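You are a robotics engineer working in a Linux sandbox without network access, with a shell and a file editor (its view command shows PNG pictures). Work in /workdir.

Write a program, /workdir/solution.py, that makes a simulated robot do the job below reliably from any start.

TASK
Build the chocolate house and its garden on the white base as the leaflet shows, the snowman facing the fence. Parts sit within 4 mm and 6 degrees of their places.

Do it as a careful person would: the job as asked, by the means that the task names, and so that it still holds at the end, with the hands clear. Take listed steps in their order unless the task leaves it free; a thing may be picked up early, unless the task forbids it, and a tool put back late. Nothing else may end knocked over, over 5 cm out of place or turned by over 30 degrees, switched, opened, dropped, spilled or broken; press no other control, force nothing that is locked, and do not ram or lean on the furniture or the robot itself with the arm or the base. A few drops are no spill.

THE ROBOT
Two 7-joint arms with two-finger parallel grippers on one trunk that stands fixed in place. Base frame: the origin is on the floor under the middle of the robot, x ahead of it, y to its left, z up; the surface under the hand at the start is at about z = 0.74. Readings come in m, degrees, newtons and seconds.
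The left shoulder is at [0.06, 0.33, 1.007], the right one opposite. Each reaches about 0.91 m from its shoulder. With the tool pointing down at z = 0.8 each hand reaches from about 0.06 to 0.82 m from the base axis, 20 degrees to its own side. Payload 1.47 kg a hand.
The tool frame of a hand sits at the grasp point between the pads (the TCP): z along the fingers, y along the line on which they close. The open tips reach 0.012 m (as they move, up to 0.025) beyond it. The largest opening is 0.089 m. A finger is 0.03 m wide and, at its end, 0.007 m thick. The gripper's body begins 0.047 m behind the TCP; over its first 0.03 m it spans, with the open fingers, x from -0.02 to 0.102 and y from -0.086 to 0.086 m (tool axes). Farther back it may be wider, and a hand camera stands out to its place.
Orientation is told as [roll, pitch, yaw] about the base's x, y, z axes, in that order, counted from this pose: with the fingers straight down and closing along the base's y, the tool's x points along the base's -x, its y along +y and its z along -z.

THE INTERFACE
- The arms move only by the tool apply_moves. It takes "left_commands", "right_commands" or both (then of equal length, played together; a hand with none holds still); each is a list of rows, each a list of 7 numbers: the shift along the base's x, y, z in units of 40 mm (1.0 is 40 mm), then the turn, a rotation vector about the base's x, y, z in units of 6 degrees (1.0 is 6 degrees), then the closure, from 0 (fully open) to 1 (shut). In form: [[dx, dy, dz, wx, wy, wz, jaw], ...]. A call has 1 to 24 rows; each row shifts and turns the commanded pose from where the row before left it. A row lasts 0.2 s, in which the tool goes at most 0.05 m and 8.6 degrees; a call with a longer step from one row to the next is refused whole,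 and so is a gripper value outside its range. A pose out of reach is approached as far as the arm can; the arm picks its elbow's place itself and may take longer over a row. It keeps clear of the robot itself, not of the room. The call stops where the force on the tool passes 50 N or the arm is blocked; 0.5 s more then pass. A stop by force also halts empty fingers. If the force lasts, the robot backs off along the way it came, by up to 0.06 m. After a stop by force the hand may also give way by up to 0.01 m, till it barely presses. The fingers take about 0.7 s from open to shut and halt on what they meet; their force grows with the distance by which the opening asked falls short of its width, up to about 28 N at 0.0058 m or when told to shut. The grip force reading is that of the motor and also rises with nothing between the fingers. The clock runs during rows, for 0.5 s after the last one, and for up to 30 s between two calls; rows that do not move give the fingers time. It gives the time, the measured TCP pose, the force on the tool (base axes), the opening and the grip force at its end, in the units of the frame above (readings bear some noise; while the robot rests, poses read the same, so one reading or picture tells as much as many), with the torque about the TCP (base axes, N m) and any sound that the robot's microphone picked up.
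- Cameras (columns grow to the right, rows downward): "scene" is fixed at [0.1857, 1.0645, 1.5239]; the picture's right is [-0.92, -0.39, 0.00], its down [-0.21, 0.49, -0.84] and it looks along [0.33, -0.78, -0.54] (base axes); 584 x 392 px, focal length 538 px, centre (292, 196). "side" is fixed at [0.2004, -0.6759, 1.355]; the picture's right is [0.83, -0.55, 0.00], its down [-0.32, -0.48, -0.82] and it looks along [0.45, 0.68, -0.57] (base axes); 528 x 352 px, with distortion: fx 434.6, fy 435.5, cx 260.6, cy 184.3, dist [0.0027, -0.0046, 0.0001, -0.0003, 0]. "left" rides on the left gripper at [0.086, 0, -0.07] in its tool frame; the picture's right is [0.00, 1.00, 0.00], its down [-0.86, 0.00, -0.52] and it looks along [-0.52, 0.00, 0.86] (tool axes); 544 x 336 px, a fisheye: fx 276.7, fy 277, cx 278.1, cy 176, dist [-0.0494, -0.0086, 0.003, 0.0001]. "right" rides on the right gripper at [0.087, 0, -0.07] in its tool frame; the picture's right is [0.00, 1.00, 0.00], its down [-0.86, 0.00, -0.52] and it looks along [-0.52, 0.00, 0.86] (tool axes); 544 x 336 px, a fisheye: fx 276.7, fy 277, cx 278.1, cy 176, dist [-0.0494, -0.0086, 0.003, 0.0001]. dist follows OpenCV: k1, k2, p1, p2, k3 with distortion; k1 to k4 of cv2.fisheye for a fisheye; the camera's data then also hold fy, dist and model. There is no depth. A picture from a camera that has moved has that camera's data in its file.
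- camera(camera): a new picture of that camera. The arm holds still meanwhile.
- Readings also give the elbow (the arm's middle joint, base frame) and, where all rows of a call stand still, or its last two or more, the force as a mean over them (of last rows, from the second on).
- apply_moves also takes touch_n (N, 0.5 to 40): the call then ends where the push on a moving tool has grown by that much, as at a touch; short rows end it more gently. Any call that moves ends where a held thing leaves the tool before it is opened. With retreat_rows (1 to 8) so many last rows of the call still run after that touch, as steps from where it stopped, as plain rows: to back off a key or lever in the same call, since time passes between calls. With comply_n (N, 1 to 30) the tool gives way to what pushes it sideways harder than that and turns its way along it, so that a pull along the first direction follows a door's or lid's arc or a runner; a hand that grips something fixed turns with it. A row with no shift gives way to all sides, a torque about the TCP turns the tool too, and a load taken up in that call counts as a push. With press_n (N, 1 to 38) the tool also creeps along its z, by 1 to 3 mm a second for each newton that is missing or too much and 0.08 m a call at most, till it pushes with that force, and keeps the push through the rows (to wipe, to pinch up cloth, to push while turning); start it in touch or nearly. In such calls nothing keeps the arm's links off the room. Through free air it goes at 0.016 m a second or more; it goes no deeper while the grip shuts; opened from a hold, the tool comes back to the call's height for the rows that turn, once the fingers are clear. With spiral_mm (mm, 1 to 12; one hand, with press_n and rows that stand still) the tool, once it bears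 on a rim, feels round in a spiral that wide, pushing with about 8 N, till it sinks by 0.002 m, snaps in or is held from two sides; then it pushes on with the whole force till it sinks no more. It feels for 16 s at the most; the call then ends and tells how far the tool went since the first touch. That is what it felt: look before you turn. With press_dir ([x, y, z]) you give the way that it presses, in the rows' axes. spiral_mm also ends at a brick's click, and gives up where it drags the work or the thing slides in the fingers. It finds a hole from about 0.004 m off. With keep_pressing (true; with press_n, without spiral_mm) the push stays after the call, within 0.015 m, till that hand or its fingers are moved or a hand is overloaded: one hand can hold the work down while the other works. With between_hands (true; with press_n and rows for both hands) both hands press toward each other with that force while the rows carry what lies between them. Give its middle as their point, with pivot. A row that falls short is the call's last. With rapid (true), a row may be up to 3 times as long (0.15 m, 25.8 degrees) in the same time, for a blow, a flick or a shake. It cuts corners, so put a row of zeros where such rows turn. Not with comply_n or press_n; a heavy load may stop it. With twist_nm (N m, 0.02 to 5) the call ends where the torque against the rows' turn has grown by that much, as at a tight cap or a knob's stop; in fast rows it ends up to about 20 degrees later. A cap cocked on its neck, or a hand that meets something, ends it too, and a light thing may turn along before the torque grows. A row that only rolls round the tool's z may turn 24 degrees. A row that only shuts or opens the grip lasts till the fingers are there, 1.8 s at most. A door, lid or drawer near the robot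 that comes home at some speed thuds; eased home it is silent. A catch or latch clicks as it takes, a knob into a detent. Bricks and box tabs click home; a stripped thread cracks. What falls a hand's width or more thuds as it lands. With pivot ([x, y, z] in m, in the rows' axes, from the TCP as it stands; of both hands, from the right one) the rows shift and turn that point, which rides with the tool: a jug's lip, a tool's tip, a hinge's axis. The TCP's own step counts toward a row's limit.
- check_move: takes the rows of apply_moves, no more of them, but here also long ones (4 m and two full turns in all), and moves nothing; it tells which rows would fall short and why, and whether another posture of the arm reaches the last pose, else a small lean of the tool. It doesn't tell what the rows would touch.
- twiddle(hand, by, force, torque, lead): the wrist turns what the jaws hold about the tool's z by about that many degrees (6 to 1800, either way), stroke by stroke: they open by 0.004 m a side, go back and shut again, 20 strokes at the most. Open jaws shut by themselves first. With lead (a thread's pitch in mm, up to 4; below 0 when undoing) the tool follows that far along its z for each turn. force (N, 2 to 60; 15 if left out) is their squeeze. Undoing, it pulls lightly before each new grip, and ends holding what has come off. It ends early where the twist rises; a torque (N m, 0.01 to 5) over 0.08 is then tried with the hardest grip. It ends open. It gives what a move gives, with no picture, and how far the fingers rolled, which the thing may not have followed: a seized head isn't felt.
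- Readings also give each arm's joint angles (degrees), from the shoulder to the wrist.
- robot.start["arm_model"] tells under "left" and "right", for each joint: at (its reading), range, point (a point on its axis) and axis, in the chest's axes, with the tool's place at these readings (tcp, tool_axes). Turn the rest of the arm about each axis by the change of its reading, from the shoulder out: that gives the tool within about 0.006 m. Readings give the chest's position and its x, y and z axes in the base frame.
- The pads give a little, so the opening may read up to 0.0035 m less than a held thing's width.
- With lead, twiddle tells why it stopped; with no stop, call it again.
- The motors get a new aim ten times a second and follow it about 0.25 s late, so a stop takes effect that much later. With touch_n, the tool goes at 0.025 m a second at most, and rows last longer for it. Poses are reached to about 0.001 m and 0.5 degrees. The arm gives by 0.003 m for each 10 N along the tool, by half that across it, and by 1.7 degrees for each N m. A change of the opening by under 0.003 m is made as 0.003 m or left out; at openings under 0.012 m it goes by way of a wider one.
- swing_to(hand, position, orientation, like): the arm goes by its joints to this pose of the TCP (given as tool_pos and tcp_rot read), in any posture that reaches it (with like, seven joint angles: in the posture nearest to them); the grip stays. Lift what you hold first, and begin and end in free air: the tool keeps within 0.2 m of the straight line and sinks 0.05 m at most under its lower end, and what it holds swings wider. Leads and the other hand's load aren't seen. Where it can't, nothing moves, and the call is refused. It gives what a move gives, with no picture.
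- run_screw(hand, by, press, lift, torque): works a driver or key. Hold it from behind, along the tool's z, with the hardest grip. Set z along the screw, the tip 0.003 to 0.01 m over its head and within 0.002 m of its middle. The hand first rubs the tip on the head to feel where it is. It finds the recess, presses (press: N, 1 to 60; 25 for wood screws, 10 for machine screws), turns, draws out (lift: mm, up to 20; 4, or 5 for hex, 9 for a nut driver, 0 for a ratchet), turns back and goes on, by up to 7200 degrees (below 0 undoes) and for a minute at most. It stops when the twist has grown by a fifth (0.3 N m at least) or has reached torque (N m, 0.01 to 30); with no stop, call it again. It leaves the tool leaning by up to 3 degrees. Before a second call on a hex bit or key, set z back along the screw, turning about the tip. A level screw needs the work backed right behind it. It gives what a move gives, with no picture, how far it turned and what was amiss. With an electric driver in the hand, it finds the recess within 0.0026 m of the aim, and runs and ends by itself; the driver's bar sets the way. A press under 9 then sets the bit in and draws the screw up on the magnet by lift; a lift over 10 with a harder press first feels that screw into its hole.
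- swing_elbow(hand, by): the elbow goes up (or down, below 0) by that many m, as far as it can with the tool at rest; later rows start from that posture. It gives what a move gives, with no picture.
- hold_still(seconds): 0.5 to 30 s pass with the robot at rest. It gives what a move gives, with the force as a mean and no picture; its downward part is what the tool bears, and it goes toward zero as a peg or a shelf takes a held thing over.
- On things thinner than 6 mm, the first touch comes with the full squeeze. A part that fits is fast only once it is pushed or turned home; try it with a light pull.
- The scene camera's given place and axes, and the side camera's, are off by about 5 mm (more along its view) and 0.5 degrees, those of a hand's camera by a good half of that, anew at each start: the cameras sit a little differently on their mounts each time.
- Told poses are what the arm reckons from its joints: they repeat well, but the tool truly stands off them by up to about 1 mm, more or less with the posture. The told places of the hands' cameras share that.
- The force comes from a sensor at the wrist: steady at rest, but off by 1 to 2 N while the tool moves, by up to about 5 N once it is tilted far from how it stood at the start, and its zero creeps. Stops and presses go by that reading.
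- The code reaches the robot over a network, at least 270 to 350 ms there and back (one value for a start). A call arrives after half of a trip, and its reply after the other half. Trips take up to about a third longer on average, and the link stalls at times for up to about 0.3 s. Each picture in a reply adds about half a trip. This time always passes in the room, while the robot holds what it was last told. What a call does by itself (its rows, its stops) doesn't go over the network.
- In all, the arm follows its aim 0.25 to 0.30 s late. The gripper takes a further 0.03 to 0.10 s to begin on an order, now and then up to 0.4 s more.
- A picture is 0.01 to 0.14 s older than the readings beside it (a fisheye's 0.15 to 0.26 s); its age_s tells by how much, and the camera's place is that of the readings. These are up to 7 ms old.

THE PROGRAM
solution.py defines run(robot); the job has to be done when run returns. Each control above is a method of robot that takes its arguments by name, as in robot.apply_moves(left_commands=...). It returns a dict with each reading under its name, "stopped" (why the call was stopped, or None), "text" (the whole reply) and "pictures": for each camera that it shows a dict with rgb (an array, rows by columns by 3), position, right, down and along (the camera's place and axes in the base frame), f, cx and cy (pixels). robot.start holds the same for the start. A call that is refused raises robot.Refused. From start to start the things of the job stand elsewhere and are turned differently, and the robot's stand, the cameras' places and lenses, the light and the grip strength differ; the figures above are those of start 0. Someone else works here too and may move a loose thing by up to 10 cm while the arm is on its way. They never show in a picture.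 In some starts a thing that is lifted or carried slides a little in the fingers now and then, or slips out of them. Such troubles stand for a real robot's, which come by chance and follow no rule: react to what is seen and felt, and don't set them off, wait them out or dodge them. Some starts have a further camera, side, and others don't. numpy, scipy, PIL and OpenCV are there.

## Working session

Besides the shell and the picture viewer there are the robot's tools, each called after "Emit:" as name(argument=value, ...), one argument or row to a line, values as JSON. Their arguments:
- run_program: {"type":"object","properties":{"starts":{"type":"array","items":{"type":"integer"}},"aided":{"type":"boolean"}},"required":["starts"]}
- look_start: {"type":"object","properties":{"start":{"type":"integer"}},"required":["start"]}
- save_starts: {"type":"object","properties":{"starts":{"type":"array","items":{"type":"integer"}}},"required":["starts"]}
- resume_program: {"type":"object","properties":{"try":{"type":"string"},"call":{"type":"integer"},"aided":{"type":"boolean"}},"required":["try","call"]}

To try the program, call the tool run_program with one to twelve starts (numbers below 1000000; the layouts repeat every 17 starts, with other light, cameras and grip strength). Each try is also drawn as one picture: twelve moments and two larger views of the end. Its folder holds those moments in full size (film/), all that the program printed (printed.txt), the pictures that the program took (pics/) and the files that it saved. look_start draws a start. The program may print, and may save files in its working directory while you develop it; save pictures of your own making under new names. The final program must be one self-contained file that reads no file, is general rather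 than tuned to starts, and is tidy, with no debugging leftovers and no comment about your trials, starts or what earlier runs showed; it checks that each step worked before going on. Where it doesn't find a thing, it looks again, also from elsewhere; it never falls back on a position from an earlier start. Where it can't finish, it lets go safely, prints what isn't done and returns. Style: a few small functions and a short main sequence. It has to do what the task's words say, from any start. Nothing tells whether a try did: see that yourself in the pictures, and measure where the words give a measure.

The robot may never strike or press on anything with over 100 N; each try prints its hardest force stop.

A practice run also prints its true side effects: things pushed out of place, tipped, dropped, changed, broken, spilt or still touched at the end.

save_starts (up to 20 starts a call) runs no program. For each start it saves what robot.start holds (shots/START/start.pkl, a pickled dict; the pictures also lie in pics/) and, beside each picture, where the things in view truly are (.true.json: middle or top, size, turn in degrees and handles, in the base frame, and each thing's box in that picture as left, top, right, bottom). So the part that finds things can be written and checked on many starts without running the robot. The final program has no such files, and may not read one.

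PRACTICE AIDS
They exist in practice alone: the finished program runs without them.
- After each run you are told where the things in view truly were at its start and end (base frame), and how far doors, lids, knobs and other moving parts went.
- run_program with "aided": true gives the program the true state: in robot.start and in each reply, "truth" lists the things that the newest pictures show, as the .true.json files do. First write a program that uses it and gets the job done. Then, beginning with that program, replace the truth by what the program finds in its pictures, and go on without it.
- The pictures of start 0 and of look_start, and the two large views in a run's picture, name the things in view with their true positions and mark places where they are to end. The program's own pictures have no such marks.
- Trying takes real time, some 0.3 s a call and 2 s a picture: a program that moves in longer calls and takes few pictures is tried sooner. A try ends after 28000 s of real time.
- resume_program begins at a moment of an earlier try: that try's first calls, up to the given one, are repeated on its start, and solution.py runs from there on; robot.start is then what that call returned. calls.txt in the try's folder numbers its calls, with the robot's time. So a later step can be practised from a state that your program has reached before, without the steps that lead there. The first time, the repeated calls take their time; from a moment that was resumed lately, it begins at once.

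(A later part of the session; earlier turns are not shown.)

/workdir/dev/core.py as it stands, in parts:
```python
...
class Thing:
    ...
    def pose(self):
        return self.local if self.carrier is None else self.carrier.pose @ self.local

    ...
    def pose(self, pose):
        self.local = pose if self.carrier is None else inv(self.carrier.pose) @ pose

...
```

Emit:
run_program(
  starts=[0,1,2,3,4,5,6,7,8,9],
  aided=true,
)

```text
start 0: the program ran to its end; ended at 1197 s after 520 calls; force stops 0; side effects: none; picture: runs/020_start0/film.png
truly, at the start (base frame, m): snow base middle [0.586, 0.114, 0.748], turned -95.0 degrees; gable wall middle [0.588, 0.344, 0.796], turned -91.0 degrees; gable wall middle [0.546, 0.345, 0.796], turned -91.0 degrees; side wall middle [0.504, 0.345, 0.776], turned -91.0 degrees; side wall middle [0.462, 0.346, 0.776], turned -91.0 degrees; door slab middle [0.42, 0.346, 0.774], turned -91.0 degrees; fir tree middle [0.686, -0.099, 0.79], turned -90.0 degrees; fir tree middle [0.687, -0.193, 0.79], turned -90.0 degrees; fence panel middle [0.642, -0.1, 0.766], turned -90.0 degrees; fence panel middle [0.643, -0.194, 0.766], turned -90.0 degrees; roof slab middle [0.767, -0.052, 0.755], turned 180.0 degrees; candy stick middle [0.59, -0.075, 0.776], turned -90.0 degrees; roof slab middle [0.763, 0.105, 0.755], turned -161.0 degrees; candy stick middle [0.59, -0.121, 0.776], turned -90.0 degrees; wafer roll middle [0.532, -0.147, 0.762], turned 0.0 degrees; snowman body middle [0.758, -0.299, 0.759], turned 118.0 degrees
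truly, at the end (base frame, m): snow base middle [0.586, 0.114, 0.748], turned -95.0 degrees; gable wall middle [0.588, 0.344, 0.796], turned -91.0 degrees; gable wall middle [0.546, 0.345, 0.796], turned -91.0 degrees; side wall middle [0.504, 0.345, 0.776], turned -91.0 degrees; side wall middle [0.612, 0.158, 0.776], turned -5.0 degrees; door slab middle [0.42, 0.346, 0.774], turned -91.0 degrees; fir tree middle [0.64, 0.21, 0.79], turned 85.0 degrees; fir tree middle [0.687, -0.193, 0.79], turned -90.0 degrees; fence panel middle [0.643, -0.1, 0.766], turned -90.0 degrees; fence panel middle [0.505, 0.041, 0.766], turned -95.0 degrees; roof slab middle [0.767, -0.052, 0.755], turned 180.0 degrees; candy stick middle [0.515, 0.146, 0.776], turned -49.0 degrees; roof slab middle [0.763, 0.105, 0.755], turned -161.0 degrees; candy stick middle [0.591, -0.121, 0.776], turned -90.0 degrees; wafer roll middle [0.533, -0.147, 0.762], turned -180.0 degrees; snowman body middle [0.758, -0.299, 0.759], turned 118.0 degrees

  DROP-wall-descent o OK 
  DROP-tick-descent o OK 
  DROP-ence-descent o <824 find: fence is nowhere to be seen> FAIL 
  DROP-tree-lift o o _treeR1 <1050 pick: tree wasn't caught> <1063 approach: tree lost> o o treeR1 OK
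calls 519 pics 146 sim 1196 real 1674 cpu 148

start 1: the program ran to its end; ended at 738 s after 300 calls; force stops 0; side effects: none; picture: runs/020_start1/film.png
truly, at the start (base frame, m): snow base middle [0.431, 0.086, 0.748], turned -7.0 degrees; gable wall middle [0.632, 0.312, 0.796], turned -116.0 degrees; gable wall middle [0.594, 0.331, 0.796], turned -116.0 degrees; side wall middle [0.557, 0.349, 0.776], turned -116.0 degrees; side wall middle [0.519, 0.368, 0.776], turned -116.0 degrees; door slab middle [0.481, 0.386, 0.774], turned -116.0 degrees; fir tree middle [0.645, -0.156, 0.79], turned -91.0 degrees; fir tree middle [0.643, -0.25, 0.79], turned -91.0 degrees; fence panel middle [0.601, -0.155, 0.766], turned -91.0 degrees; fence panel middle [0.599, -0.249, 0.766], turned -91.0 degrees; roof slab middle [0.717, -0.01, 0.755], turned 179.0 degrees; candy stick middle [0.549, -0.13, 0.776], turned -91.0 degrees; roof slab middle [0.655, 0.135, 0.755], turned 165.0 degrees; candy stick middle [0.548, -0.176, 0.776], turned -91.0 degrees; wafer roll middle [0.49, -0.201, 0.762], turned -1.0 degrees; snowman body middle [0.401, -0.113, 0.759], turned 115.0 degrees
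truly, at the end (base frame, m): snow base middle [0.431, 0.086, 0.748], turned -7.0 degrees; gable wall middle [0.632, 0.312, 0.796], turned -116.0 degrees; gable wall middle [0.594, 0.331, 0.796], turned -116.0 degrees; side wall middle [0.557, 0.349, 0.776], turned -116.0 degrees; side wall middle [0.519, 0.368, 0.776], turned -116.0 degrees; door slab middle [0.481, 0.386, 0.774], turned -116.0 degrees; fir tree middle [0.336, 0.143, 0.79], turned 173.0 degrees; fir tree middle [0.643, -0.25, 0.79], turned -91.0 degrees; fence panel middle [0.601, -0.155, 0.766], turned -91.0 degrees; fence panel middle [0.599, -0.249, 0.766], turned -91.0 degrees; roof slab middle [0.717, -0.01, 0.755], turned 179.0 degrees; candy stick middle [0.549, -0.13, 0.776], turned -91.0 degrees; roof slab middle [0.655, 0.135, 0.755], turned 165.0 degrees; candy stick middle [0.548, -0.176, 0.776], turned -91.0 degrees; wafer roll middle [0.49, -0.201, 0.762], turned -1.0 degrees; snowman body middle [0.574, -0.064, 0.755], turned 3.0 degrees

  DROP-tree-lift o treeR1 OK 
  DROP-body-descent o o <732 build: out of time> FAIL
calls 300 pics 63 sim 738 real 1072 cpu 152

start 2: the program ran to its end; ended at 1072 s after 427 calls; force stops 0; side effects: none; picture: runs/020_start2/film.png
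truly, at the start (base frame, m): snow base middle [0.561, 0.106, 0.748], turned -90.0 degrees; gable wall middle [0.565, 0.372, 0.796], turned -100.0 degrees; gable wall middle [0.524, 0.379, 0.796], turned -100.0 degrees; side wall middle [0.482, 0.387, 0.776], turned -100.0 degrees; side wall middle [0.441, 0.394, 0.776], turned -100.0 degrees; door slab middle [0.4, 0.401, 0.774], turned -100.0 degrees; fir tree middle [0.567, -0.099, 0.79], turned -91.0 degrees; fir tree middle [0.564, -0.193, 0.79], turned -91.0 degrees; fence panel middle [0.523, -0.098, 0.766], turned -91.0 degrees; fence panel middle [0.52, -0.192, 0.766], turned -91.0 degrees; roof slab middle [0.716, 0.026, 0.755], turned 179.0 degrees; candy stick middle [0.471, -0.072, 0.776], turned -91.0 degrees; roof slab middle [0.361, 0.14, 0.755], turned -3.0 degrees; candy stick middle [0.47, -0.118, 0.776], turned -91.0 degrees; wafer roll middle [0.411, -0.142, 0.762], turned -1.0 degrees; snowman body middle [0.686, -0.138, 0.759], turned -59.0 degrees
truly, at the end (base frame, m): snow base middle [0.561, 0.106, 0.748], turned -90.0 degrees; gable wall middle [0.565, 0.372, 0.796], turned -100.0 degrees; gable wall middle [0.524, 0.379, 0.796], turned -100.0 degrees; side wall middle [0.482, 0.387, 0.776], turned -100.0 degrees; side wall middle [0.441, 0.394, 0.776], turned -100.0 degrees; door slab middle [0.4, 0.401, 0.774], turned -100.0 degrees; fir tree middle [0.487, 0.186, 0.79], turned 90.0 degrees; fir tree middle [0.564, -0.193, 0.79], turned -91.0 degrees; fence panel middle [0.523, -0.099, 0.766], turned -91.0 degrees; fence panel middle [0.52, -0.192, 0.766], turned -91.0 degrees; roof slab middle [0.716, 0.026, 0.755], turned 179.0 degrees; candy stick middle [0.471, -0.072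, 0.776], turned -90.0 degrees; roof slab middle [0.361, 0.14, 0.755], turned -3.0 degrees; candy stick middle [0.47, -0.118, 0.776], turned -91.0 degrees; wafer roll middle [0.411, -0.142, 0.762], turned -1.0 degrees; snowman body middle [0.539, 0.016, 0.771], turned 95.0 degrees

  DROP-tree-swing o <309 place: tree lost> o drag o <457 place: tree lost> o o <593 build: out of time> FAIL *treeR1 
  DROP-body-swing o o <844 check_hold: snowman's body lost> o <1066 build: out of time> FAIL
calls 427 pics 96 sim 1072 real 1522 cpu 184

start 3: the program ran to its end; ended at 725 s after 334 calls; force stops 0; side effects: none; picture: runs/020_start3/film.png
truly, at the start (base frame, m): snow base middle [0.443, 0.152, 0.748], turned -7.0 degrees; gable wall middle [0.753, 0.353, 0.796], turned -90.0 degrees; gable wall middle [0.711, 0.353, 0.796], turned -90.0 degrees; side wall middle [0.669, 0.353, 0.776], turned -90.0 degrees; side wall middle [0.627, 0.353, 0.776], turned -90.0 degrees; door slab middle [0.585, 0.354, 0.774], turned -90.0 degrees; fir tree middle [0.645, -0.114, 0.79], turned -107.0 degrees; fir tree middle [0.617, -0.203, 0.79], turned -107.0 degrees; fence panel middle [0.603, -0.1, 0.766], turned -107.0 degrees; fence panel middle [0.575, -0.19, 0.766], turned -107.0 degrees; roof slab middle [0.744, 0.041, 0.755], turned 178.0 degrees; candy stick middle [0.561, -0.061, 0.776], turned -107.0 degrees; roof slab middle [0.71, 0.197, 0.755], turned -167.0 degrees; candy stick middle [0.547, -0.105, 0.776], turned -107.0 degrees; wafer roll middle [0.483, -0.112, 0.762], turned -17.0 degrees; snowman body middle [0.492, -0.29, 0.759], turned -4.0 degrees
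truly, at the end (base frame, m): snow base middle [0.443, 0.152, 0.748], turned -7.0 degrees; gable wall middle [0.44, 0.127, 0.796], turned -7.0 degrees; gable wall middle [0.452, 0.22, 0.796], turned -7.0 degrees; side wall middle [0.669, 0.353, 0.776], turned -90.0 degrees; side wall middle [0.627, 0.353, 0.776], turned -90.0 degrees; door slab middle [0.585, 0.354, 0.774], turned -90.0 degrees; fir tree middle [0.645, -0.114, 0.79], turned -107.0 degrees; fir tree middle [0.617, -0.203, 0.79], turned -107.0 degrees; fence panel middle [0.603, -0.1, 0.766], turned -107.0 degrees; fence panel middle [0.575, -0.19, 0.766], turned -107.0 degrees; roof slab middle [0.482, 0.168, 0.835], turned -7.0 degrees; candy stick middle [0.561, -0.061, 0.776], turned -107.0 degrees; roof slab middle [0.41, 0.178, 0.835], turned 173.0 degrees; candy stick middle [0.547, -0.105, 0.776], turned -107.0 degrees; wafer roll middle [0.446, 0.174, 0.854], turned -7.0 degrees; snowman body middle [0.492, -0.29, 0.759], turned -4.0 degrees
ableL1 OK ableL1 OK 
  DROP-roof-lift o ^roofL1 roofR1 OK 
  DROP-roof-descent o o roofL1 OK 
  DROP-afer-swing o OK
calls 334 pics 79 sim 725 real 1053 cpu 75

start 4: the program ran to its end; ended at 595 s after 268 calls; force stops 0; side effects: none; picture: runs/020_start4/film.png
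truly, at the start (base frame, m): snow base middle [0.541, 0.009, 0.748], turned 154.0 degrees; gable wall middle [0.763, 0.268, 0.796], turned -83.0 degrees; gable wall middle [0.721, 0.263, 0.796], turned -83.0 degrees; side wall middle [0.68, 0.258, 0.776], turned -83.0 degrees; side wall middle [0.638, 0.253, 0.776], turned -83.0 degrees; door slab middle [0.596, 0.249, 0.774], turned -83.0 degrees; fir tree middle [0.615, -0.211, 0.79], turned -89.0 degrees; fir tree middle [0.616, -0.305, 0.79], turned -89.0 degrees; fence panel middle [0.571, -0.212, 0.766], turned -89.0 degrees; fence panel middle [0.572, -0.306, 0.766], turned -89.0 degrees; roof slab middle [0.767, -0.054, 0.755], turned -174.0 degrees; candy stick middle [0.519, -0.188, 0.776], turned -89.0 degrees; roof slab middle [0.759, 0.094, 0.755], turned -176.0 degrees; candy stick middle [0.519, -0.234, 0.776], turned -89.0 degrees; wafer roll middle [0.461, -0.261, 0.762], turned 1.0 degrees; snowman body middle [0.662, -0.442, 0.759], turned 44.0 degrees
truly, at the end (base frame, m): snow base middle [0.541, 0.009, 0.748], turned 154.0 degrees; gable wall middle [0.551, 0.031, 0.796], turned 154.0 degrees; gable wall middle [0.51, -0.053, 0.796], turned 154.0 degrees; side wall middle [0.679, 0.258, 0.776], turned -83.0 degrees; side wall middle [0.573, -0.031, 0.776], turned -116.0 degrees; door slab middle [0.556, 0.04, 0.774], turned 154.0 degrees; fir tree middle [0.615, -0.211, 0.79], turned -89.0 degrees; fir tree middle [0.616, -0.305, 0.79], turned -89.0 degrees; fence panel middle [0.571, -0.212, 0.766], turned -89.0 degrees; fence panel middle [0.572, -0.306, 0.766], turned -89.0 degrees; roof slab middle [0.767, -0.054, 0.755], turned -174.0 degrees; candy stick middle [0.519, -0.188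, 0.776], turned -89.0 degrees; roof slab middle [0.759, 0.094, 0.755], turned -176.0 degrees; candy stick middle [0.519, -0.234, 0.776], turned -89.0 degrees; wafer roll middle [0.461, -0.261, 0.762], turned 1.0 degrees; snowman body middle [0.662, -0.442, 0.759], turned 44.0 degrees

  DROP-able-descent o OK ableL1 OK 
  DROP-wall-descent o OK 
  DROP-door-lift o o doorL1 OK
calls 268 pics 59 sim 594 real 884 cpu 59

start 5: the program ran to its end; ended at 630 s after 272 calls; force stops 0; side effects: none; picture: runs/020_start5/film.png
truly, at the start (base frame, m): snow base middle [0.4, 0.122, 0.748], turned 4.0 degrees; gable wall middle [0.677, 0.394, 0.796], turned -80.0 degrees; gable wall middle [0.636, 0.386, 0.796], turned -80.0 degrees; side wall middle [0.594, 0.379, 0.776], turned -80.0 degrees; side wall middle [0.553, 0.372, 0.776], turned -80.0 degrees; door slab middle [0.512, 0.364, 0.774], turned -80.0 degrees; fir tree middle [0.649, -0.118, 0.79], turned -90.0 degrees; fir tree middle [0.649, -0.212, 0.79], turned -90.0 degrees; fence panel middle [0.605, -0.118, 0.766], turned -90.0 degrees; fence panel middle [0.605, -0.212, 0.766], turned -90.0 degrees; roof slab middle [0.66, 0.015, 0.755], turned -173.0 degrees; candy stick middle [0.553, -0.093, 0.776], turned -90.0 degrees; roof slab middle [0.696, 0.207, 0.755], turned -170.0 degrees; candy stick middle [0.553, -0.139, 0.776], turned -90.0 degrees; wafer roll middle [0.495, -0.165, 0.762], turned 0.0 degrees; snowman body middle [0.387, -0.048, 0.759], turned 117.0 degrees
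truly, at the end (base frame, m): snow base middle [0.4, 0.122, 0.748], turned 4.0 degrees; gable wall middle [0.341, -0.18, 0.743], turned 48.0 degrees; gable wall middle [0.635, 0.386, 0.796], turned -80.0 degrees; side wall middle [0.594, 0.379, 0.776], turned -80.0 degrees; side wall middle [0.553, 0.372, 0.776], turned -80.0 degrees; door slab middle [0.511, 0.364, 0.774], turned -80.0 degrees; fir tree middle [0.649, -0.118, 0.79], turned -90.0 degrees; fir tree middle [0.649, -0.212, 0.79], turned -90.0 degrees; fence panel middle [0.605, -0.118, 0.766], turned -90.0 degrees; fence panel middle [0.605, -0.212, 0.766], turned -90.0 degrees; roof slab middle [0.66, 0.015, 0.755], turned -173.0 degrees; candy stick middle [0.553, -0.093, 0.776], turned -90.0 degrees; roof slab middle [0.696, 0.207, 0.755], turned -171.0 degrees; candy stick middle [0.553, -0.139, 0.776], turned -90.0 degrees; wafer roll middle [0.495, -0.165, 0.762], turned 0.0 degrees; snowman body middle [0.387, -0.048, 0.759], turned 117.0 degrees

  DROP-able-swing o o <298 pick: gable wasn't caught> <309 approach: gable lost> o drag o <448 pick: gable wasn't caught> <479 pick: gable wasn't caught> <510 pick: gable wasn't caught> <545 pick: gable wasn't caught> <583 build: out of time> FAIL _ableL1
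calls 272 pics 55 sim 630 real 905 cpu 86

start 6: the program ran to its end; ended at 686 s after 300 calls; force stops 0; side effects: none; picture: runs/020_start6/film.png
truly, at the start (base frame, m): snow base middle [0.496, -0.001, 0.748], turned 28.0 degrees; gable wall middle [0.576, 0.283, 0.796], turned -84.0 degrees; gable wall middle [0.535, 0.279, 0.796], turned -84.0 degrees; side wall middle [0.493, 0.275, 0.776], turned -84.0 degrees; side wall middle [0.451, 0.27, 0.776], turned -84.0 degrees; door slab middle [0.409, 0.266, 0.774], turned -84.0 degrees; fir tree middle [0.639, -0.224, 0.79], turned -91.0 degrees; fir tree middle [0.637, -0.318, 0.79], turned -91.0 degrees; fence panel middle [0.595, -0.223, 0.766], turned -91.0 degrees; fence panel middle [0.593, -0.317, 0.766], turned -91.0 degrees; roof slab middle [0.73, -0.072, 0.755], turned -179.0 degrees; candy stick middle [0.544, -0.197, 0.776], turned -91.0 degrees; roof slab middle [0.721, 0.08, 0.755], turned -172.0 degrees; candy stick middle [0.543, -0.243, 0.776], turned -91.0 degrees; wafer roll middle [0.484, -0.268, 0.762], turned -1.0 degrees; snowman body middle [0.581, -0.423, 0.759], turned -38.0 degrees
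truly, at the end (base frame, m): snow base middle [0.496, -0.001, 0.748], turned 28.0 degrees; gable wall middle [0.508, -0.023, 0.796], turned 28.0 degrees; gable wall middle [0.463, 0.06, 0.796], turned -152.0 degrees; side wall middle [0.493, 0.275, 0.776], turned -84.0 degrees; side wall middle [0.451, 0.27, 0.776], turned -84.0 degrees; door slab middle [0.409, 0.266, 0.774], turned -84.0 degrees; fir tree middle [0.639, -0.224, 0.79], turned -91.0 degrees; fir tree middle [0.637, -0.318, 0.79], turned -91.0 degrees; fence panel middle [0.595, -0.223, 0.766], turned -91.0 degrees; fence panel middle [0.593, -0.317, 0.766], turned -91.0 degrees; roof slab middle [0.518, 0.035, 0.835], turned 28.0 degrees; candy stick middle [0.544, -0.197, 0.776], turned -91.0 degrees; roof slab middle [0.452, 0.004, 0.835], turned -152.0 degrees; candy stick middle [0.543, -0.243, 0.776], turned -91.0 degrees; wafer roll middle [0.484, -0.268, 0.762], turned -1.0 degrees; snowman body middle [0.581, -0.423, 0.759], turned -38.0 degrees
ableL1 OK ableL1 OK 
  DROP-roof-swing o o drag o roofL1 OK 
  DROP-roof-swing o drag <679 drag: left arm fell short: stopped in row 5 (left hand): the force on the tool changed by as much as was asked; the commanded pose now lies on the row's line, as far along as the tool got> FAIL
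calls 300 pics 70 sim 686 real 1021 cpu 103

start 7: the program ran to its end; ended at 916 s after 406 calls; force stops 0; side effects: none; picture: runs/020_start7/film.png
truly, at the start (base frame, m): snow base middle [0.455, 0.027, 0.748], turned 12.0 degrees; gable wall middle [0.529, 0.34, 0.796], turned -53.0 degrees; gable wall middle [0.495, 0.315, 0.796], turned -53.0 degrees; side wall middle [0.462, 0.29, 0.776], turned -53.0 degrees; side wall middle [0.428, 0.264, 0.776], turned -53.0 degrees; door slab middle [0.395, 0.239, 0.774], turned -53.0 degrees; fir tree middle [0.649, -0.168, 0.79], turned -90.0 degrees; fir tree middle [0.649, -0.262, 0.79], turned -90.0 degrees; fence panel middle [0.605, -0.168, 0.766], turned -90.0 degrees; fence panel middle [0.605, -0.262, 0.766], turned -90.0 degrees; roof slab middle [0.714, -0.005, 0.755], turned 176.0 degrees; candy stick middle [0.553, -0.143, 0.776], turned -90.0 degrees; roof slab middle [0.697, 0.173, 0.755], turned -163.0 degrees; candy stick middle [0.553, -0.189, 0.776], turned -90.0 degrees; wafer roll middle [0.495, -0.215, 0.762], turned 0.0 degrees; snowman body middle [0.41, -0.141, 0.759], turned -56.0 degrees
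truly, at the end (base frame, m): snow base middle [0.455, 0.027, 0.748], turned 12.0 degrees; gable wall middle [0.529, 0.341, 0.796], turned -53.0 degrees; gable wall middle [0.495, 0.315, 0.796], turned -53.0 degrees; side wall middle [0.462, 0.29, 0.776], turned -52.0 degrees; side wall middle [0.406, 0.036, 0.781], turned 103.0 degrees; door slab middle [0.395, 0.239, 0.774], turned -53.0 degrees; fir tree middle [0.347, 0.049, 0.79], turned 12.0 degrees; fir tree middle [0.649, -0.262, 0.79], turned -90.0 degrees; fence panel middle [0.549, -0.028, 0.766], turned 12.0 degrees; fence panel middle [0.605, -0.262, 0.766], turned -90.0 degrees; roof slab middle [0.714, -0.005, 0.755], turned 176.0 degrees; candy stick middle [0.445, -0.051, 0.776], turned 56.0 degrees; roof slab middle [0.697, 0.173, 0.755], turned -163.0 degrees; candy stick middle [0.553, -0.189, 0.776], turned -90.0 degrees; wafer roll middle [0.494, -0.215, 0.762], turned 0.0 degrees; snowman body middle [0.41, -0.141, 0.759], turned -56.0 degrees

  DROP-wall-swing o _wallL1 wallL4 <456 place: side wall lost> o OK 
  DROP-tick-descent o OK 
  DROP-ence-descent o OK 
  DROP-tree-lift o drag o o treeR3 OK
calls 406 pics 95 sim 916 real 1336 cpu 89

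start 8: the program ran to its end; ended at 1004 s after 437 calls; force stops 0; side effects: none; picture: runs/020_start8/film.png
truly, at the start (base frame, m): snow base middle [0.498, 0.077, 0.748], turned 6.0 degrees; gable wall middle [0.575, 0.283, 0.796], turned -100.0 degrees; gable wall middle [0.534, 0.29, 0.796], turned -100.0 degrees; side wall middle [0.492, 0.297, 0.776], turned -100.0 degrees; side wall middle [0.451, 0.304, 0.776], turned -100.0 degrees; door slab middle [0.41, 0.311, 0.774], turned -100.0 degrees; fir tree middle [0.705, -0.156, 0.79], turned -92.0 degrees; fir tree middle [0.703, -0.25, 0.79], turned -92.0 degrees; fence panel middle [0.661, -0.155, 0.766], turned -92.0 degrees; fence panel middle [0.659, -0.249, 0.766], turned -92.0 degrees; roof slab middle [0.717, -0.017, 0.755], turned -180.0 degrees; candy stick middle [0.61, -0.128, 0.776], turned -92.0 degrees; roof slab middle [0.717, 0.136, 0.755], turned 177.0 degrees; candy stick middle [0.609, -0.174, 0.776], turned -92.0 degrees; wafer roll middle [0.55, -0.199, 0.762], turned -2.0 degrees; snowman body middle [0.561, -0.353, 0.759], turned 1.0 degrees
truly, at the end (base frame, m): snow base middle [0.489, 0.072, 0.748], turned 4.0 degrees; gable wall middle [0.575, 0.283, 0.796], turned -100.0 degrees; gable wall middle [0.534, 0.29, 0.796], turned -100.0 degrees; side wall middle [0.492, 0.297, 0.776], turned -100.0 degrees; side wall middle [0.441, 0.09, 0.776], turned -86.0 degrees; door slab middle [0.41, 0.311, 0.774], turned -100.0 degrees; fir tree middle [0.705, -0.156, 0.79], turned -92.0 degrees; fir tree middle [0.586, 0.125, 0.79], turned -176.0 degrees; fence panel middle [0.661, -0.155, 0.766], turned -92.0 degrees; fence panel middle [0.458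, -0.105, 0.76], turned -45.0 degrees; roof slab middle [0.717, -0.017, 0.755], turned -180.0 degrees; candy stick middle [0.469, -0.004, 0.776], turned -119.0 degrees; roof slab middle [0.717, 0.136, 0.755], turned 177.0 degrees; candy stick middle [0.609, -0.174, 0.776], turned -92.0 degrees; wafer roll middle [0.55, -0.199, 0.762], turned -2.0 degrees; snowman body middle [0.561, -0.353, 0.759], turned 1.0 degrees

  DROP-wall-descent o wallL1 OK 
  DROP-tick-swing o tickR1 OK 
  DROP-ence-swing o o drag o <839 set_in: fence would not go in> ^enceL1 <872 build: out of time> FAIL 
  DROP-tree-swing o treeR1 OK
calls 437 pics 100 sim 1004 real 1540 cpu 94

start 9: the program ran to its end; ended at 933 s after 419 calls; force stops 0; side effects: none; picture: runs/020_start9/film.png
truly, at the start (base frame, m): snow base middle [0.445, -0.016, 0.748], turned -161.0 degrees; gable wall middle [0.643, 0.276, 0.796], turned -88.0 degrees; gable wall middle [0.601, 0.275, 0.796], turned -88.0 degrees; side wall middle [0.559, 0.274, 0.776], turned -88.0 degrees; side wall middle [0.517, 0.272, 0.776], turned -88.0 degrees; door slab middle [0.475, 0.271, 0.774], turned -88.0 degrees; fir tree middle [0.649, -0.218, 0.79], turned -90.0 degrees; fir tree middle [0.649, -0.312, 0.79], turned -90.0 degrees; fence panel middle [0.605, -0.218, 0.766], turned -90.0 degrees; fence panel middle [0.605, -0.312, 0.766], turned -90.0 degrees; roof slab middle [0.683, -0.055, 0.755], turned -158.0 degrees; candy stick middle [0.553, -0.193, 0.776], turned -90.0 degrees; roof slab middle [0.694, 0.098, 0.755], turned 171.0 degrees; candy stick middle [0.553, -0.239, 0.776], turned -90.0 degrees; wafer roll middle [0.495, -0.265, 0.762], turned 0.0 degrees; snowman body middle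 [0.538, -0.439, 0.759], turned -147.0 degrees
truly, at the end (base frame, m): snow base middle [0.445, -0.016, 0.748], turned -161.0 degrees; gable wall middle [0.643, 0.276, 0.796], turned -88.0 degrees; gable wall middle [0.601, 0.275, 0.796], turned -88.0 degrees; side wall middle [0.559, 0.273, 0.776], turned -88.0 degrees; side wall middle [0.34, 0.178, 0.77], turned -179.0 degrees; door slab middle [0.475, 0.271, 0.774], turned -88.0 degrees; fir tree middle [0.364, -0.091, 0.79], turned 19.0 degrees; fir tree middle [0.649, -0.312, 0.79], turned -90.0 degrees; fence panel middle [0.498, 0.08, 0.766], turned 19.0 degrees; fence panel middle [0.605, -0.312, 0.766], turned -90.0 degrees; roof slab middle [0.683, -0.055, 0.755], turned -158.0 degrees; candy stick middle [0.447, 0.063, 0.776], turned 47.0 degrees; roof slab middle [0.694, 0.098, 0.755], turned 171.0 degrees; candy stick middle [0.553, -0.239, 0.776], turned -90.0 degrees; wafer roll middle [0.495, -0.265, 0.762], turned 0.0 degrees; snowman body middle [0.538, -0.439, 0.759], turned -147.0 degrees

  DROP-wall-swing o o _wallL1 <467 pick: side wall wasn't caught> wallL1 <535 place: side wall lost> o <612 build: out of time> FAIL ^wallL1 
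  DROP-tick-lift o tickR1 OK 
  DROP-ence-descent o OK 
  DROP-tree-descent o OK
calls 419 pics 92 sim 932 real 1332 cpu 104
```

```bash
cd /workdir; cat > dev/lg <<'E'
#!/bin/bash
# lg run from to [fits]
f=/workdir/runs/$1/log.txt
awk -v a=$2 -v b=$3 '$1>=a && $1<=b' $f | { if [ -z "$4" ]; then grep -v "fit#"; else cat; fi; } | sed -e 's/  */ /g' -e 's/\[ /[/g' -e 's/ \]/]/g' -e 's/the commanded pose.*//' -e 's/stopped in //' | cut -c1-${W:-150}
E
chmod +x dev/lg; dev/lg 020_start7 130 520; echo; dev/lg 020_start9 130 620
```

```text
146 calibrated right [0.93 0.95 0.01 -0.4 0.23 -0.22] [455.2 26.58 755.82 0. 0. 12.35]
162 find rack views [2, 3, 4, 5, 6, 7, 8, 9, 10, 11, 12, 13, 14, 15, 16, 17, 18, 19]
162 found rack [461.56 289.44 755.82 0. 0. -53.03] upright 6.0s truth None
162 find tray views [2, 3, 4, 5, 6, 7, 8, 9, 10, 11, 12, 13, 14, 15, 16, 17, 18, 19]
162 found tray [570.25 -215.52 755.82 -0. -0. -90.25] upright 4.8s truth None
162 find roof views [2, 3, 4, 5, 6, 7, 8, 9, 10, 11, 12, 13, 14, 15, 16, 17, 18, 19]
162 found roof [712.64 -6. 739.82 0. 0. 176.21] upright 3.8s truth [-1.3 -1.1 -0.3] tilt 0/0 dyaw -0.2
162 find roof views [2, 3, 4, 5, 6, 7, 8, 9, 10, 11, 12, 13, 14, 15, 16, 17, 18, 19]
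162 found roof [696.09 171.36 739.82 -0. -0. -163.62] upright 3.8s truth [-1.3 -1.3 -0.3] tilt 0/0 dyaw 0.6
162 find snowman's body views [2, 3, 4, 5, 6, 7, 8, 9, 10, 11, 12, 13, 14, 15, 16, 17, 18, 19]
162 found snowman's body [410.09 -141.73 739.82 -0. -0. -176.14] upright 3.8s truth [0. -0.7 -0.4] tilt 0/0 dyaw -59.9
162 find snowman's head views [2, 3, 4, 5, 6, 7, 8, 9, 10, 11, 12, 13, 14, 15, 16, 17, 18, 19]
162 found snowman's head [644.07 -372.26 739.82 -0. -0. -160.23] upright 4.4s truth None
162 BUILD side wall after call 77
162 plan side wall left cost 0.29 hold 2 final 0.1s
212 approach True truth [-0.2 0.2 -0.9] tilt 0/0 dyaw -0.3
219 grips True 6.9 mm 27.3 N
224 truth-held [-0.2 0.2 -0.3] tilt 0/0 dyaw 0.4 w 6.9 sq 27.9
224 plan side wall left cost 0.23 hold 2 final held 0.1s
228 DROP side wall swing [433.73 221.2 969.03]
229 call 97 apply_moves {} heard: thud
234 look round [433.53 221. 968.53]
262 find side wall views [24, 25, 26]
262 found side wall [434.96 216.19 759.32 -84.23 37.46 -37.46] FALLEN 4.6s truth [-0. 0.3 0.6] tilt 90/90 dyaw -0.0
262 plan side wall left cost 11.32 hold 3 rest lying 2.8s
300 approach True truth [-0. 0.3 0.5] tilt 90/90 dyaw -0.2
307 grips True 80.1 mm 27.8 N
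311 truth-held [-0.6 2. -1.2] tilt 90/90 dyaw -0.3 w 80.1 sq 27.5
311 plan side wall left cost 10.40 hold 3 rest lying held 2.6s
325 truth-held [-0.9 1.9 -1.] tilt 90/90 dyaw 0.1 w 80.1 sq 27.2
331 truth-held [-0.4 1.4 -0.9] tilt 90/90 dyaw -0.3 w 80.1 sq 27.4
333 aimed [0.38 -0.04 32.06 0.03 -0.27 0.12]
340 lowered True [0.28 0.06 -0.34 0.03 -0.27 0.12] [-0.6 -0.3 -0.7]
340 set [0.28 0.06 -0.34 0.03 -0.27 0.12]
344 placed [-0.01 -1.12 0. -0. 0. -0.15] truth [-0.9 -0.3 0.1] tilt 90/90 dyaw 0.1
344 plan side wall left cost 3.52 hold 15 final 0.2s
367 approach True truth [-0.4 -0.3 0.4] tilt 90/90 dyaw 0.1
374 grips True 79.5 mm 28.0 N
378 truth-held [0.1 -2.3 2.2] tilt 90/95 dyaw -1.2 w 79.5 sq 27.5
378 plan side wall left cost 2.85 hold 15 final held 0.1s
389 truth-held [0.9 -0.2 -2.5] tilt 5/7 dyaw 0.9 w 79.5 sq 27.0
395 truth-held [1.7 -1.2 1.6] tilt 2/5 dyaw 2.0 w 79.5 sq 27.4
398 truth-held [2. -0.7 -2.1] tilt 5/3 dyaw 2.3 w 79.5 sq 27.3
401 truth-held [2.3 -1.5 1.1] tilt 4/5 dyaw 2.7 w 79.5 sq 27.5
404 aimed [0.18 -0.07 32.36 0.21 -0.02 -0.06]
408 call 170 apply_moves {'touch_n': 7} row 17 (left hand): TOUCH
408 lowered False [0.36 -0.29 10. 0.12 0.09 -0.14] [-1. -0.4 1.4]
410 truth-held [1.4 -0.8 1.3] tilt 8/1 dyaw 2.5 w 79.5 sq 27.6
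413 truth-held [0.5 -0.5 -2.5] tilt 7/3 dyaw 2.5 w 79.5 sq 27.9
416 truth-held [1.6 -1.5 -2.8] tilt 6/1 dyaw 3.2 w 79.5 sq 27.7
418 aimed [0.36 1.8 31.71 -0.09 -0.05 -0.03]
422 call 178 apply_moves {'touch_n': 7} row 14 (left hand): TOUCH
422 lowered False [0.22 2.16 10. -0.16 0.12 -0.08] [-1.3 -0.5 1.5]
425 truth-held [2.4 -1.7 0.5] tilt 7/3 dyaw 3.2 w 79.5 sq 27.7
427 truth-held [1.1 -1.1 0.6] tilt 8/2 dyaw 2.8 w 79.5 sq 27.6
430 truth-held [0.5 -0.3 -1.1] tilt 6/3 dyaw 2.2 w 79.5 sq 27.4
433 aimed [0.37 -0.61 32.79 0.04 -0.01 -0.1]
437 call 186 apply_moves {'touch_n': 7} row 17 (left hand): TOUCH
437 lowered False [0.49 -0.06 10. -0.15 0.17 -0.15] [-1.8 -0.2 2.4]
439 truth-held [-0.4 1.4 2.3] tilt 5/4 dyaw 0.2 w 79.5 sq 27.7
442 truth-held [1.7 0.9 5.4] tilt 1/4 dyaw 1.2 w 79.5 sq 27.4
445 truth-held [1.6 -0.3 0.9] tilt 4/3 dyaw 1.1 w 79.5 sq 27.8
447 aimed [0.83 0.73 32.12 0.09 0.2 0.05]
453 call 194 apply_moves {'touch_n': 7} row 21 (left hand): TOUCH
453 lowered True [0.26 1.88 7.08 0.18 -0.19 -0.06] [-1.2 0. 1.2]
453 set [0.26 1.88 7.08 0.18 -0.19 -0.06]
456 TROUBLE in place the side wall is not where it was
456 look round [405. 38.25 776.93]
485 DONE side wall
485 BUILD candy stick after call 212
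485 plan candy stick right cost 0.02 hold 0 final 0.2s
512 approach True truth [0.3 -0.4 -0.3] tilt 0/0 dyaw -0.0
519 grips True 9.9 mm 27.6 N

137 calibrated left [3.58 2.44 -2.5 -0.04 0.01 0.39] [444.11 -15.89 756.43 -0. -0. -161.66]
160 find rack views [2, 3, 4, 5, 6, 7, 8, 9, 10, 11, 12, 13, 14, 15, 16, 17, 18, 19]
160 found rack [558.33 274.11 756.43 0. 0. -88.69] upright 4.8s truth None
160 find tray views [2, 3, 4, 5, 6, 7, 8, 9, 10, 11, 12, 13, 14, 15, 16, 17, 18, 19]
160 found tray [571.67 -264.74 756.43 0. 0. -89.97] upright 4.6s truth None
160 find roof views [2, 3, 4, 5, 6, 7, 8, 9, 10, 11, 12, 13, 14, 15, 16, 17, 18, 19]
160 found roof [693.31 97.7 740.43 0. 0. 170.13] upright 3.9s truth [-0.6 -0.4 -0.9] tilt 0/0 dyaw 0.9
160 find roof views [2, 3, 4, 5, 6, 7, 8, 9, 10, 11, 12, 13, 14, 15, 16, 17, 18, 19]
160 found roof [683.17 -54.51 740.43 -0. -0. -158.65] upright 3.4s truth [0.3 0.4 -0.9] tilt 0/0 dyaw 0.7
160 find snowman's body views [2, 3, 4, 5, 6, 7, 8, 9, 10, 11, 12, 13, 14, 15, 16, 17, 18, 19]
160 found snowman's body [537.84 -439.41 740.43 -0. -0. -167.19] upright 4.0s truth [-0.2 -0.4 -1.] tilt 0/0 dyaw 20.2
160 find snowman's head views [2, 3, 4, 5, 6, 7, 8, 9, 10, 11, 12, 13, 14, 15, 16, 17, 18, 19]
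160 found snowman's head [784.83 -255.91 740.43 -0. -0. -98.63] upright 4.3s truth None
160 BUILD side wall after call 76
160 plan side wall left cost 0.11 hold 0 final 0.1s
203 approach True truth [0.1 1. -1.7] tilt 0/0 dyaw 0.7
210 grips True 6.8 mm 21.3 N
214 truth-held [-0.7 0.8 -0.7] tilt 0/0 dyaw -0.3 w 6.8 sq 21.5
214 plan side wall left cost 0.10 hold 0 final held 0.1s
220 DROP side wall swing [495.36 -20.62 966.73]
222 call 95 apply_moves {} heard: thud
227 look round [494.24 -22.36 966.53]
255 find side wall views [24, 25, 26]
255 look round [510.92 -65.38 796.93]
289 found side wall [501.02 -36.59 796.93 83.14 -59.13 83.14] FALLEN 8.9s truth [-0.9 0.2 0.6] tilt 90/90 dyaw -29.1
289 plan side wall left cost 12.19 hold 80 rest lying 2.5s
312 approach False truth [0.9 -0.5 -0.4] tilt 90/90 dyaw 37.8
312 plan side wall left cost 12.02 hold 53 rest lying 2.6s
335 approach False truth [-0.9 -0.4 0.3] tilt 90/90 dyaw 37.9
335 plan side wall left cost 12.20 hold 80 rest lying 2.6s
348 approach False truth [0.9 -0.6 -1.2] tilt 90/90 dyaw 37.8
348 plan side wall left cost 12.02 hold 53 rest lying 2.5s
371 approach False truth [-0.9 -0.5 0.4] tilt 90/90 dyaw 37.9
371 plan side wall left cost 12.20 hold 80 rest lying 2.9s
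393 approach True truth [-0.9 -0.7 0.3] tilt 90/90 dyaw 54.9
400 grips True 60.0 mm 22.3 N
404 truth-held [2.4 -0.5 0.2] tilt 90/91 dyaw -19.7 w 60.0 sq 21.5
404 plan side wall left cost 11.70 hold 80 rest lying held 2.4s
417 truth-held [3.9 0.4 -0.2] tilt 90/90 dyaw 0.4 w 60.0 sq 21.6
423 truth-held [3.6 -0.1 0.7] tilt 90/90 dyaw 0.0 w 60.0 sq 22.0
426 aimed [0.03 -0.11 31.91 -0.27 -0.09 -0.01]
431 lowered True [0. -0.01 -0.05 -0.22 -0.04 0.02] [-1.5 -0.9 3.3]
431 set [0. -0.01 -0.05 -0.22 -0.04 0.02]
435 placed [1.46 1.46 0. 0. 0. 0.18] truth [2.1 -0.9 0.] tilt 90/90 dyaw -0.2
435 plan side wall left cost 4.11 hold 17 final 2.3s
459 approach True truth [0.6 -0.9 0.1] tilt 90/90 dyaw -0.1
462 call 198 apply_moves {'touch_n': 7} row 6 (left hand): TOUCH
467 TROUBLE in pick the side wall wasn't caught
467 plan side wall left cost 4.24 hold 15 final 2.4s
491 approach True truth [0.8 -0.9 0.6] tilt 90/90 dyaw -0.4
498 grips True 80.0 mm 22.1 N
502 truth-held [0.9 -0.2 2.8] tilt 90/90 dyaw -0.5 w 80.0 sq 22.0
502 plan side wall left cost 3.54 hold 15 final held 0.3s
511 truth-held [-0.4 -0.7 1.9] tilt 0/0 dyaw -0.1 w 80.0 sq 21.9
517 truth-held [0.5 -2.2 3.1] tilt 0/4 dyaw 0.9 w 80.0 sq 21.6
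520 truth-held [-0.1 -4.1 2.6] tilt 4/4 dyaw 0.2 w 80.0 sq 21.3
522 truth-held [-0.8 -4.4 7.1] tilt 8/7 dyaw 0.8 w 80.0 sq 21.6
525 aimed [0.53 -0.68 31.26 -0.01 0.11 -0.34]
531 lowered True [-0.65 -1.66 1.81 -0.2 0.55 -0.27] [-0.8 0.7 5.7]
531 set [-0.65 -1.66 1.81 -0.2 0.55 -0.27]
535 TROUBLE in place the side wall is not where it was
535 look round [497.23 -21. 777.02]
568 find side wall views [54, 55, 56]
568 found side wall [508.03 -18.31 759.93 77.25 -55.07 -55.07] FALLEN 3.4s truth [0.6 -0.9 0.4] tilt 90/90 dyaw -0.0
568 plan side wall left cost 4.30 hold 11 final 2.4s
601 approach True truth [0.3 -0.9 -1.1] tilt 90/90 dyaw 0.2
608 grips True 80.0 mm 21.8 N
613 truth-held [-0.6 1.5 -1.2] tilt 90/92 dyaw 0.4 w 80.0 sq 21.5
613 TROUBLE in build out of time
613 FAIL out of time
```

```bash
cd /workdir; dev/lg 020_start5 205 640 | grep -v "^[0-9]* find "; echo; dev/lg 020_start2 200 1080 | grep -v "^[0-9]* find "
```

```text
206 look round [531.12 268.31 969.54]
225 look round [614.66 265.5 750.3]
256 found gable [600.18 217.78 751.07 9.82 116.47 114.48] FALLEN 11.7s truth [0.2 -1.1 -0.8] tilt 89/90 dyaw -0.5
256 plan gable left cost 12.12 hold 49 rest lying 2.3s
288 approach True truth [-0.1 -0.1 -0.1] tilt 89/90 dyaw -0.8
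294 grips False 13.6 mm 27.7 N
298 TROUBLE in pick the gable wasn't caught
298 plan gable left cost 13.04 hold 44 rest lying 2.4s
309 TROUBLE in approach the gable is not where it was
309 look round [613.97 265.15 750.06]
339 found gable [569.71 209.75 743.63 36.07 105.55 105.55] FALLEN 4.6s truth [0.7 -0.6 0.4] tilt 90/90 dyaw -0.3
339 plan NONE
339 DRAG gable
339 way [-0. -50. 0.] 0.313111653
380 look round [600.3 199.29 743.63]
411 found gable [569.17 167.29 743.63 38.09 103.93 103.93] FALLEN 4.5s truth [0.1 -0.6 -0.7] tilt 90/90 dyaw 0.3
411 plan gable left cost 14.02 hold 11 rest lying 2.6s
440 approach True truth [0.4 -0.6 -0.9] tilt 90/90 dyaw -0.3
444 call 186 apply_moves {'touch_n': 7} row 6 (left hand): TOUCH
448 TROUBLE in pick the gable wasn't caught
448 plan gable left cost 14.02 hold 5 rest lying 2.6s
472 approach True truth [0.9 -0.6 -0.6] tilt 90/90 dyaw 0.5
475 call 200 apply_moves {'touch_n': 7} row 6 (left hand): TOUCH
480 TROUBLE in pick the gable wasn't caught
480 plan gable left cost 14.42 hold 6 rest lying 2.6s
503 approach True truth [0.6 -0.6 -0.8] tilt 90/90 dyaw -0.4
506 call 214 apply_moves {'touch_n': 7} row 6 (left hand): TOUCH
511 TROUBLE in pick the gable wasn't caught
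511 plan gable right cost 14.41 hold 7 rest lying 2.7s
538 approach True truth [-0.2 -0.6 -0.4] tilt 90/90 dyaw 0.1
546 TROUBLE in pick the gable wasn't caught
546 plan gable left cost 14.50 hold 7 rest lying 2.5s
573 approach True truth [0.6 -0.6 -0.8] tilt 90/90 dyaw -0.5
580 grips True 4.8 mm 26.8 N
584 truth-held [-0.1 -0.8 -1.1] tilt 90/90 dyaw 0.6 w 4.8 sq 26.4
584 TROUBLE in build out of time
584 FAIL out of time
598 truth-held [-0.3 -0.4 -1.2] tilt 90/89 dyaw -0.0 w 4.8 sq 26.3
604 truth-held [-1.7 -0.3 0.8] tilt 90/91 dyaw 2.4 w 4.8 sq 27.0
606 truth-held [-0. -1.9 1.5] tilt 89/89 dyaw 1.7 w 4.8 sq 26.6
608 truth-held [-0.4 -1.4 -0.] tilt 90/89 dyaw 2.6 w 5.3 sq 26.3
611 aimed [0.35 0.11 32.67 0.22 -0.06 -0.17]
617 lowered True [-0.2 -0.76 0.52 0.28 -0.17 -0.24] [0.4 0.4 4.7]
617 set [-0.2 -0.76 0.52 0.28 -0.17 -0.24]
621 call 266 apply_moves {} left hand out of reach, approached as far as the arm can: row 5 (row 5: the arm is stretched; short by 0.005 m and 0.0 deg
621 placed [2.14 2.21 0. -0. -0. 2.17] truth [0.5 -0.6 -0.7] tilt 90/90 dyaw 0.8
623 call 268 apply_moves {} left hand out of reach, approached as far as the arm can: row 2 (row 2: the arm is stretched; short by 0.012 m and 0.0 deg

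208 approach True truth [0.2 -1.2 0.6] tilt 0/0 dyaw 0.3
216 grips True 6.9 mm 27.6 N
220 truth-held [-0.2 0.8 0.8] tilt 0/0 dyaw 0.0 w 6.9 sq 28.0
220 plan tree left cost 0.18 hold 1 final held 0.1s
224 DROP tree swing [604.34 151.29 970.63]
226 call 97 apply_moves {} heard: thud
231 look round [604.33 151.09 970.53]
260 found tree [602.72 151.43 755.28 -0. 0. 90.42] upright 3.3s truth [-0.4 0.7 0.7] tilt 0/0 dyaw -0.4
260 plan tree left cost 0.01 hold 0 final 0.1s
284 approach True truth [-0.5 1. 1.1] tilt 0/0 dyaw 0.7
291 grips True 6.9 mm 27.6 N
296 truth-held [-0.7 1.1 1.3] tilt 0/0 dyaw -0.3 w 6.9 sq 27.5
296 plan tree left cost 0.02 hold 0 final held 0.1s
301 truth-held [-0.8 0.4 1.4] tilt 0/0 dyaw -0.3 w 6.9 sq 27.2
305 call 135 apply_moves {'touch_n': 7} row 8 (left hand): the held thing left the tool; 
309 TROUBLE in place the tree is not where it was
309 look round [606.78 207.34 855.36]
335 found tree [608.64 211.29 767.52 22.05 -126.67 -89.97] FALLEN 3.3s truth [0.1 1.1 -0.4] tilt 106/107 dyaw 0.4
335 DRAG tree
335 way [43.3 25. 0.] 0.3608709840000017
362 call 154 apply_moves {'touch_n': 4} row 20 (left hand): TOUCH
369 look round [631.22 272.96 754.81]
401 found tree [616.85 218.06 764.12 22.95 -123.26 -91.35] FALLEN 3.1s truth [1.1 0.5 -0.2] tilt 104/104 dyaw 0.4
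401 plan tree left cost 11.30 hold 80 rest lying 4.5s
433 approach True truth [1.3 -0.2 -0.7] tilt 104/105 dyaw 0.0
440 grips True 50.4 mm 27.2 N
444 truth-held [0.5 2.3 -3.2] tilt 105/104 dyaw -0.5 w 50.4 sq 27.7
444 plan tree left cost 11.06 hold 80 rest lying held 3.7s
453 call 190 swing_to {'hand': 'left', 'position': [0.29793368607521625, -0.21444947023197303, 1.0], 'orientation': [-0.6435194542028253, 1.2509678884
457 TROUBLE in place the tree is not where it was
457 look round [473.34 -80.64 975.99]
483 look round [443.54 -29.03 754.35]
556 found tree [424.77 10.34 744.22 74.22 20.62 14.67] FALLEN 14.8s truth [0.9 -0.1 -0.4] tilt 76/77 dyaw -0.6
556 plan tree right cost 3.38 hold 51 final 0.2s
583 approach True truth [-0.3 0.4 -0.9] tilt 76/76 dyaw -0.8
589 grips True 27.6 mm 28.4 N
594 truth-held [-1.2 1.5 -0.1] tilt 76/77 dyaw -0.2 w 27.6 sq 28.3
594 TROUBLE in build out of time
594 FAIL out of time
605 truth-held [2. 1.8 1.5] tilt 1/1 dyaw -0.3 w 27.6 sq 28.1
611 truth-held [2.6 0.5 2.8] tilt 1/3 dyaw 0.8 w 27.6 sq 27.9
614 truth-held [1.9 1.4 1.6] tilt 3/3 dyaw 0.0 w 27.6 sq 27.7
617 truth-held [1.6 1. 1.4] tilt 1/0 dyaw 0.6 w 27.6 sq 27.7
619 aimed [-0.62 0.11 32.45 -0.11 0.3 0.23]
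626 lowered True [0.08 -0.51 -1.1 -0.21 0.3 0.23] [0. -0.5 2.5]
626 set [0.08 -0.51 -1.1 -0.21 0.3 0.23]
630 placed [0.36 -0.01 0. 0. 0. 0.03] truth [1.9 0.7 0.3] tilt 0/0 dyaw -0.1
637 BUILD snowman's body after call 270
637 plan snowman's body right cost 0.31 hold 0 final 0.8s
663 approach True truth [-0.3 -1.4 -0.6] tilt 0/0 dyaw 80.8
669 grips True 34.0 mm 1.5 N
674 truth-held [1.4 -0.7 0.] tilt 0/0 dyaw -24.2 w 34.0 sq 2.1
674 plan snowman's body right cost 0.25 hold 0 final held 0.5s
681 DROP snowman's body swing [589.5 -71.77 980.58]
682 call 289 apply_moves {} heard: thud
688 look round [589.6 -71.77 980.68]
715 look round [687.05 -83.81 755.96]
759 found snowman's body [702.37 -84.75 743.63 42.21 -44. -84.54] FALLEN 28.1s truth [-1.1 -0.1 0.4] tilt 55/55 dyaw -71.6
759 plan snowman's body left cost 2.81 hold 1 final 1.8s
804 approach True truth [1.1 -0.1 0.6] tilt 55/54 dyaw -69.3
810 grips True 33.6 mm 0.5 N
815 truth-held [0.2 -1.7 0.4] tilt 55/50 dyaw 21.3 w 33.6 sq 0.9
815 plan snowman's body left cost 0.80 hold 1 final held 0.9s
824 truth-held [1.3 -0.9 0.2] tilt 4/2 dyaw 13.2 w 33.6 sq 1.0
831 truth-held [1.8 -0.5 1.] tilt 4/1 dyaw 13.2 w 33.6 sq 0.8
833 aimed [0.13 -0.26 32.37 0.12 0.24 -0.13]
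844 TROUBLE in check_hold the snowman's body is not where it was
844 look round [536.09 4.42 760.82]
873 found snowman's body [536.42 -4.06 772.85 9.11 122.87 122.87] FALLEN 5.8s truth [0.4 -1.9 0.6] tilt 36/90 dyaw -76.5
873 plan snowman's body left cost 6.10 hold 10 rest table 3.8s
894 approach False truth [3.1 -1.6 4.5] tilt 36/103 dyaw 11.0
894 plan snowman's body right cost 9.88 hold 16 rest lying 4.5s
912 approach False truth [0.7 -0.7 1.7] tilt 36/94 dyaw -77.0
912 plan snowman's body left cost 6.44 hold 10 rest table 3.7s
931 approach False truth [2.8 -0.7 2.] tilt 36/103 dyaw 35.0
931 plan snowman's body right cost 7.06 hold 14 rest table 3.5s
948 approach False truth [0.5 -0.2 4.1] tilt 36/106 dyaw -21.0
948 plan snowman's body right cost 10.27 hold 16 rest lying 5.4s
962 approach False truth [-0.1 -1.1 5.3] tilt 36/109 dyaw -57.0
962 plan snowman's body right cost 10.33 hold 30 rest lying 6.3s
978 approach False truth [1.3 -2. 4.9] tilt 36/100 dyaw -5.0
978 plan snowman's body left cost 7.62 hold 14 rest table 7.1s
999 approach False truth [1.2 -0.4 6.2] tilt 36/112 dyaw -41.0
999 plan snowman's body left cost 10.56 hold 8 rest lying 8.1s
1018 approach False truth [2.2 -1.9 5.1] tilt 36/109 dyaw 3.0
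1018 plan snowman's body right cost 10.22 hold 16 rest lying 6.9s
1038 approach False truth [0.6 -1.6 5.5] tilt 36/109 dyaw -37.0
1038 plan snowman's body right cost 10.46 hold 30 rest lying 6.2s
1054 approach False truth [0.1 0. 5.] tilt 36/133 dyaw -69.0
1054 plan snowman's body right cost 11.00 hold 7 rest lying 4.4s
1066 approach False truth [-0.2 -2.1 5.9] tilt 36/118 dyaw -89.0
1066 TROUBLE in build out of time
1066 FAIL out of time
```

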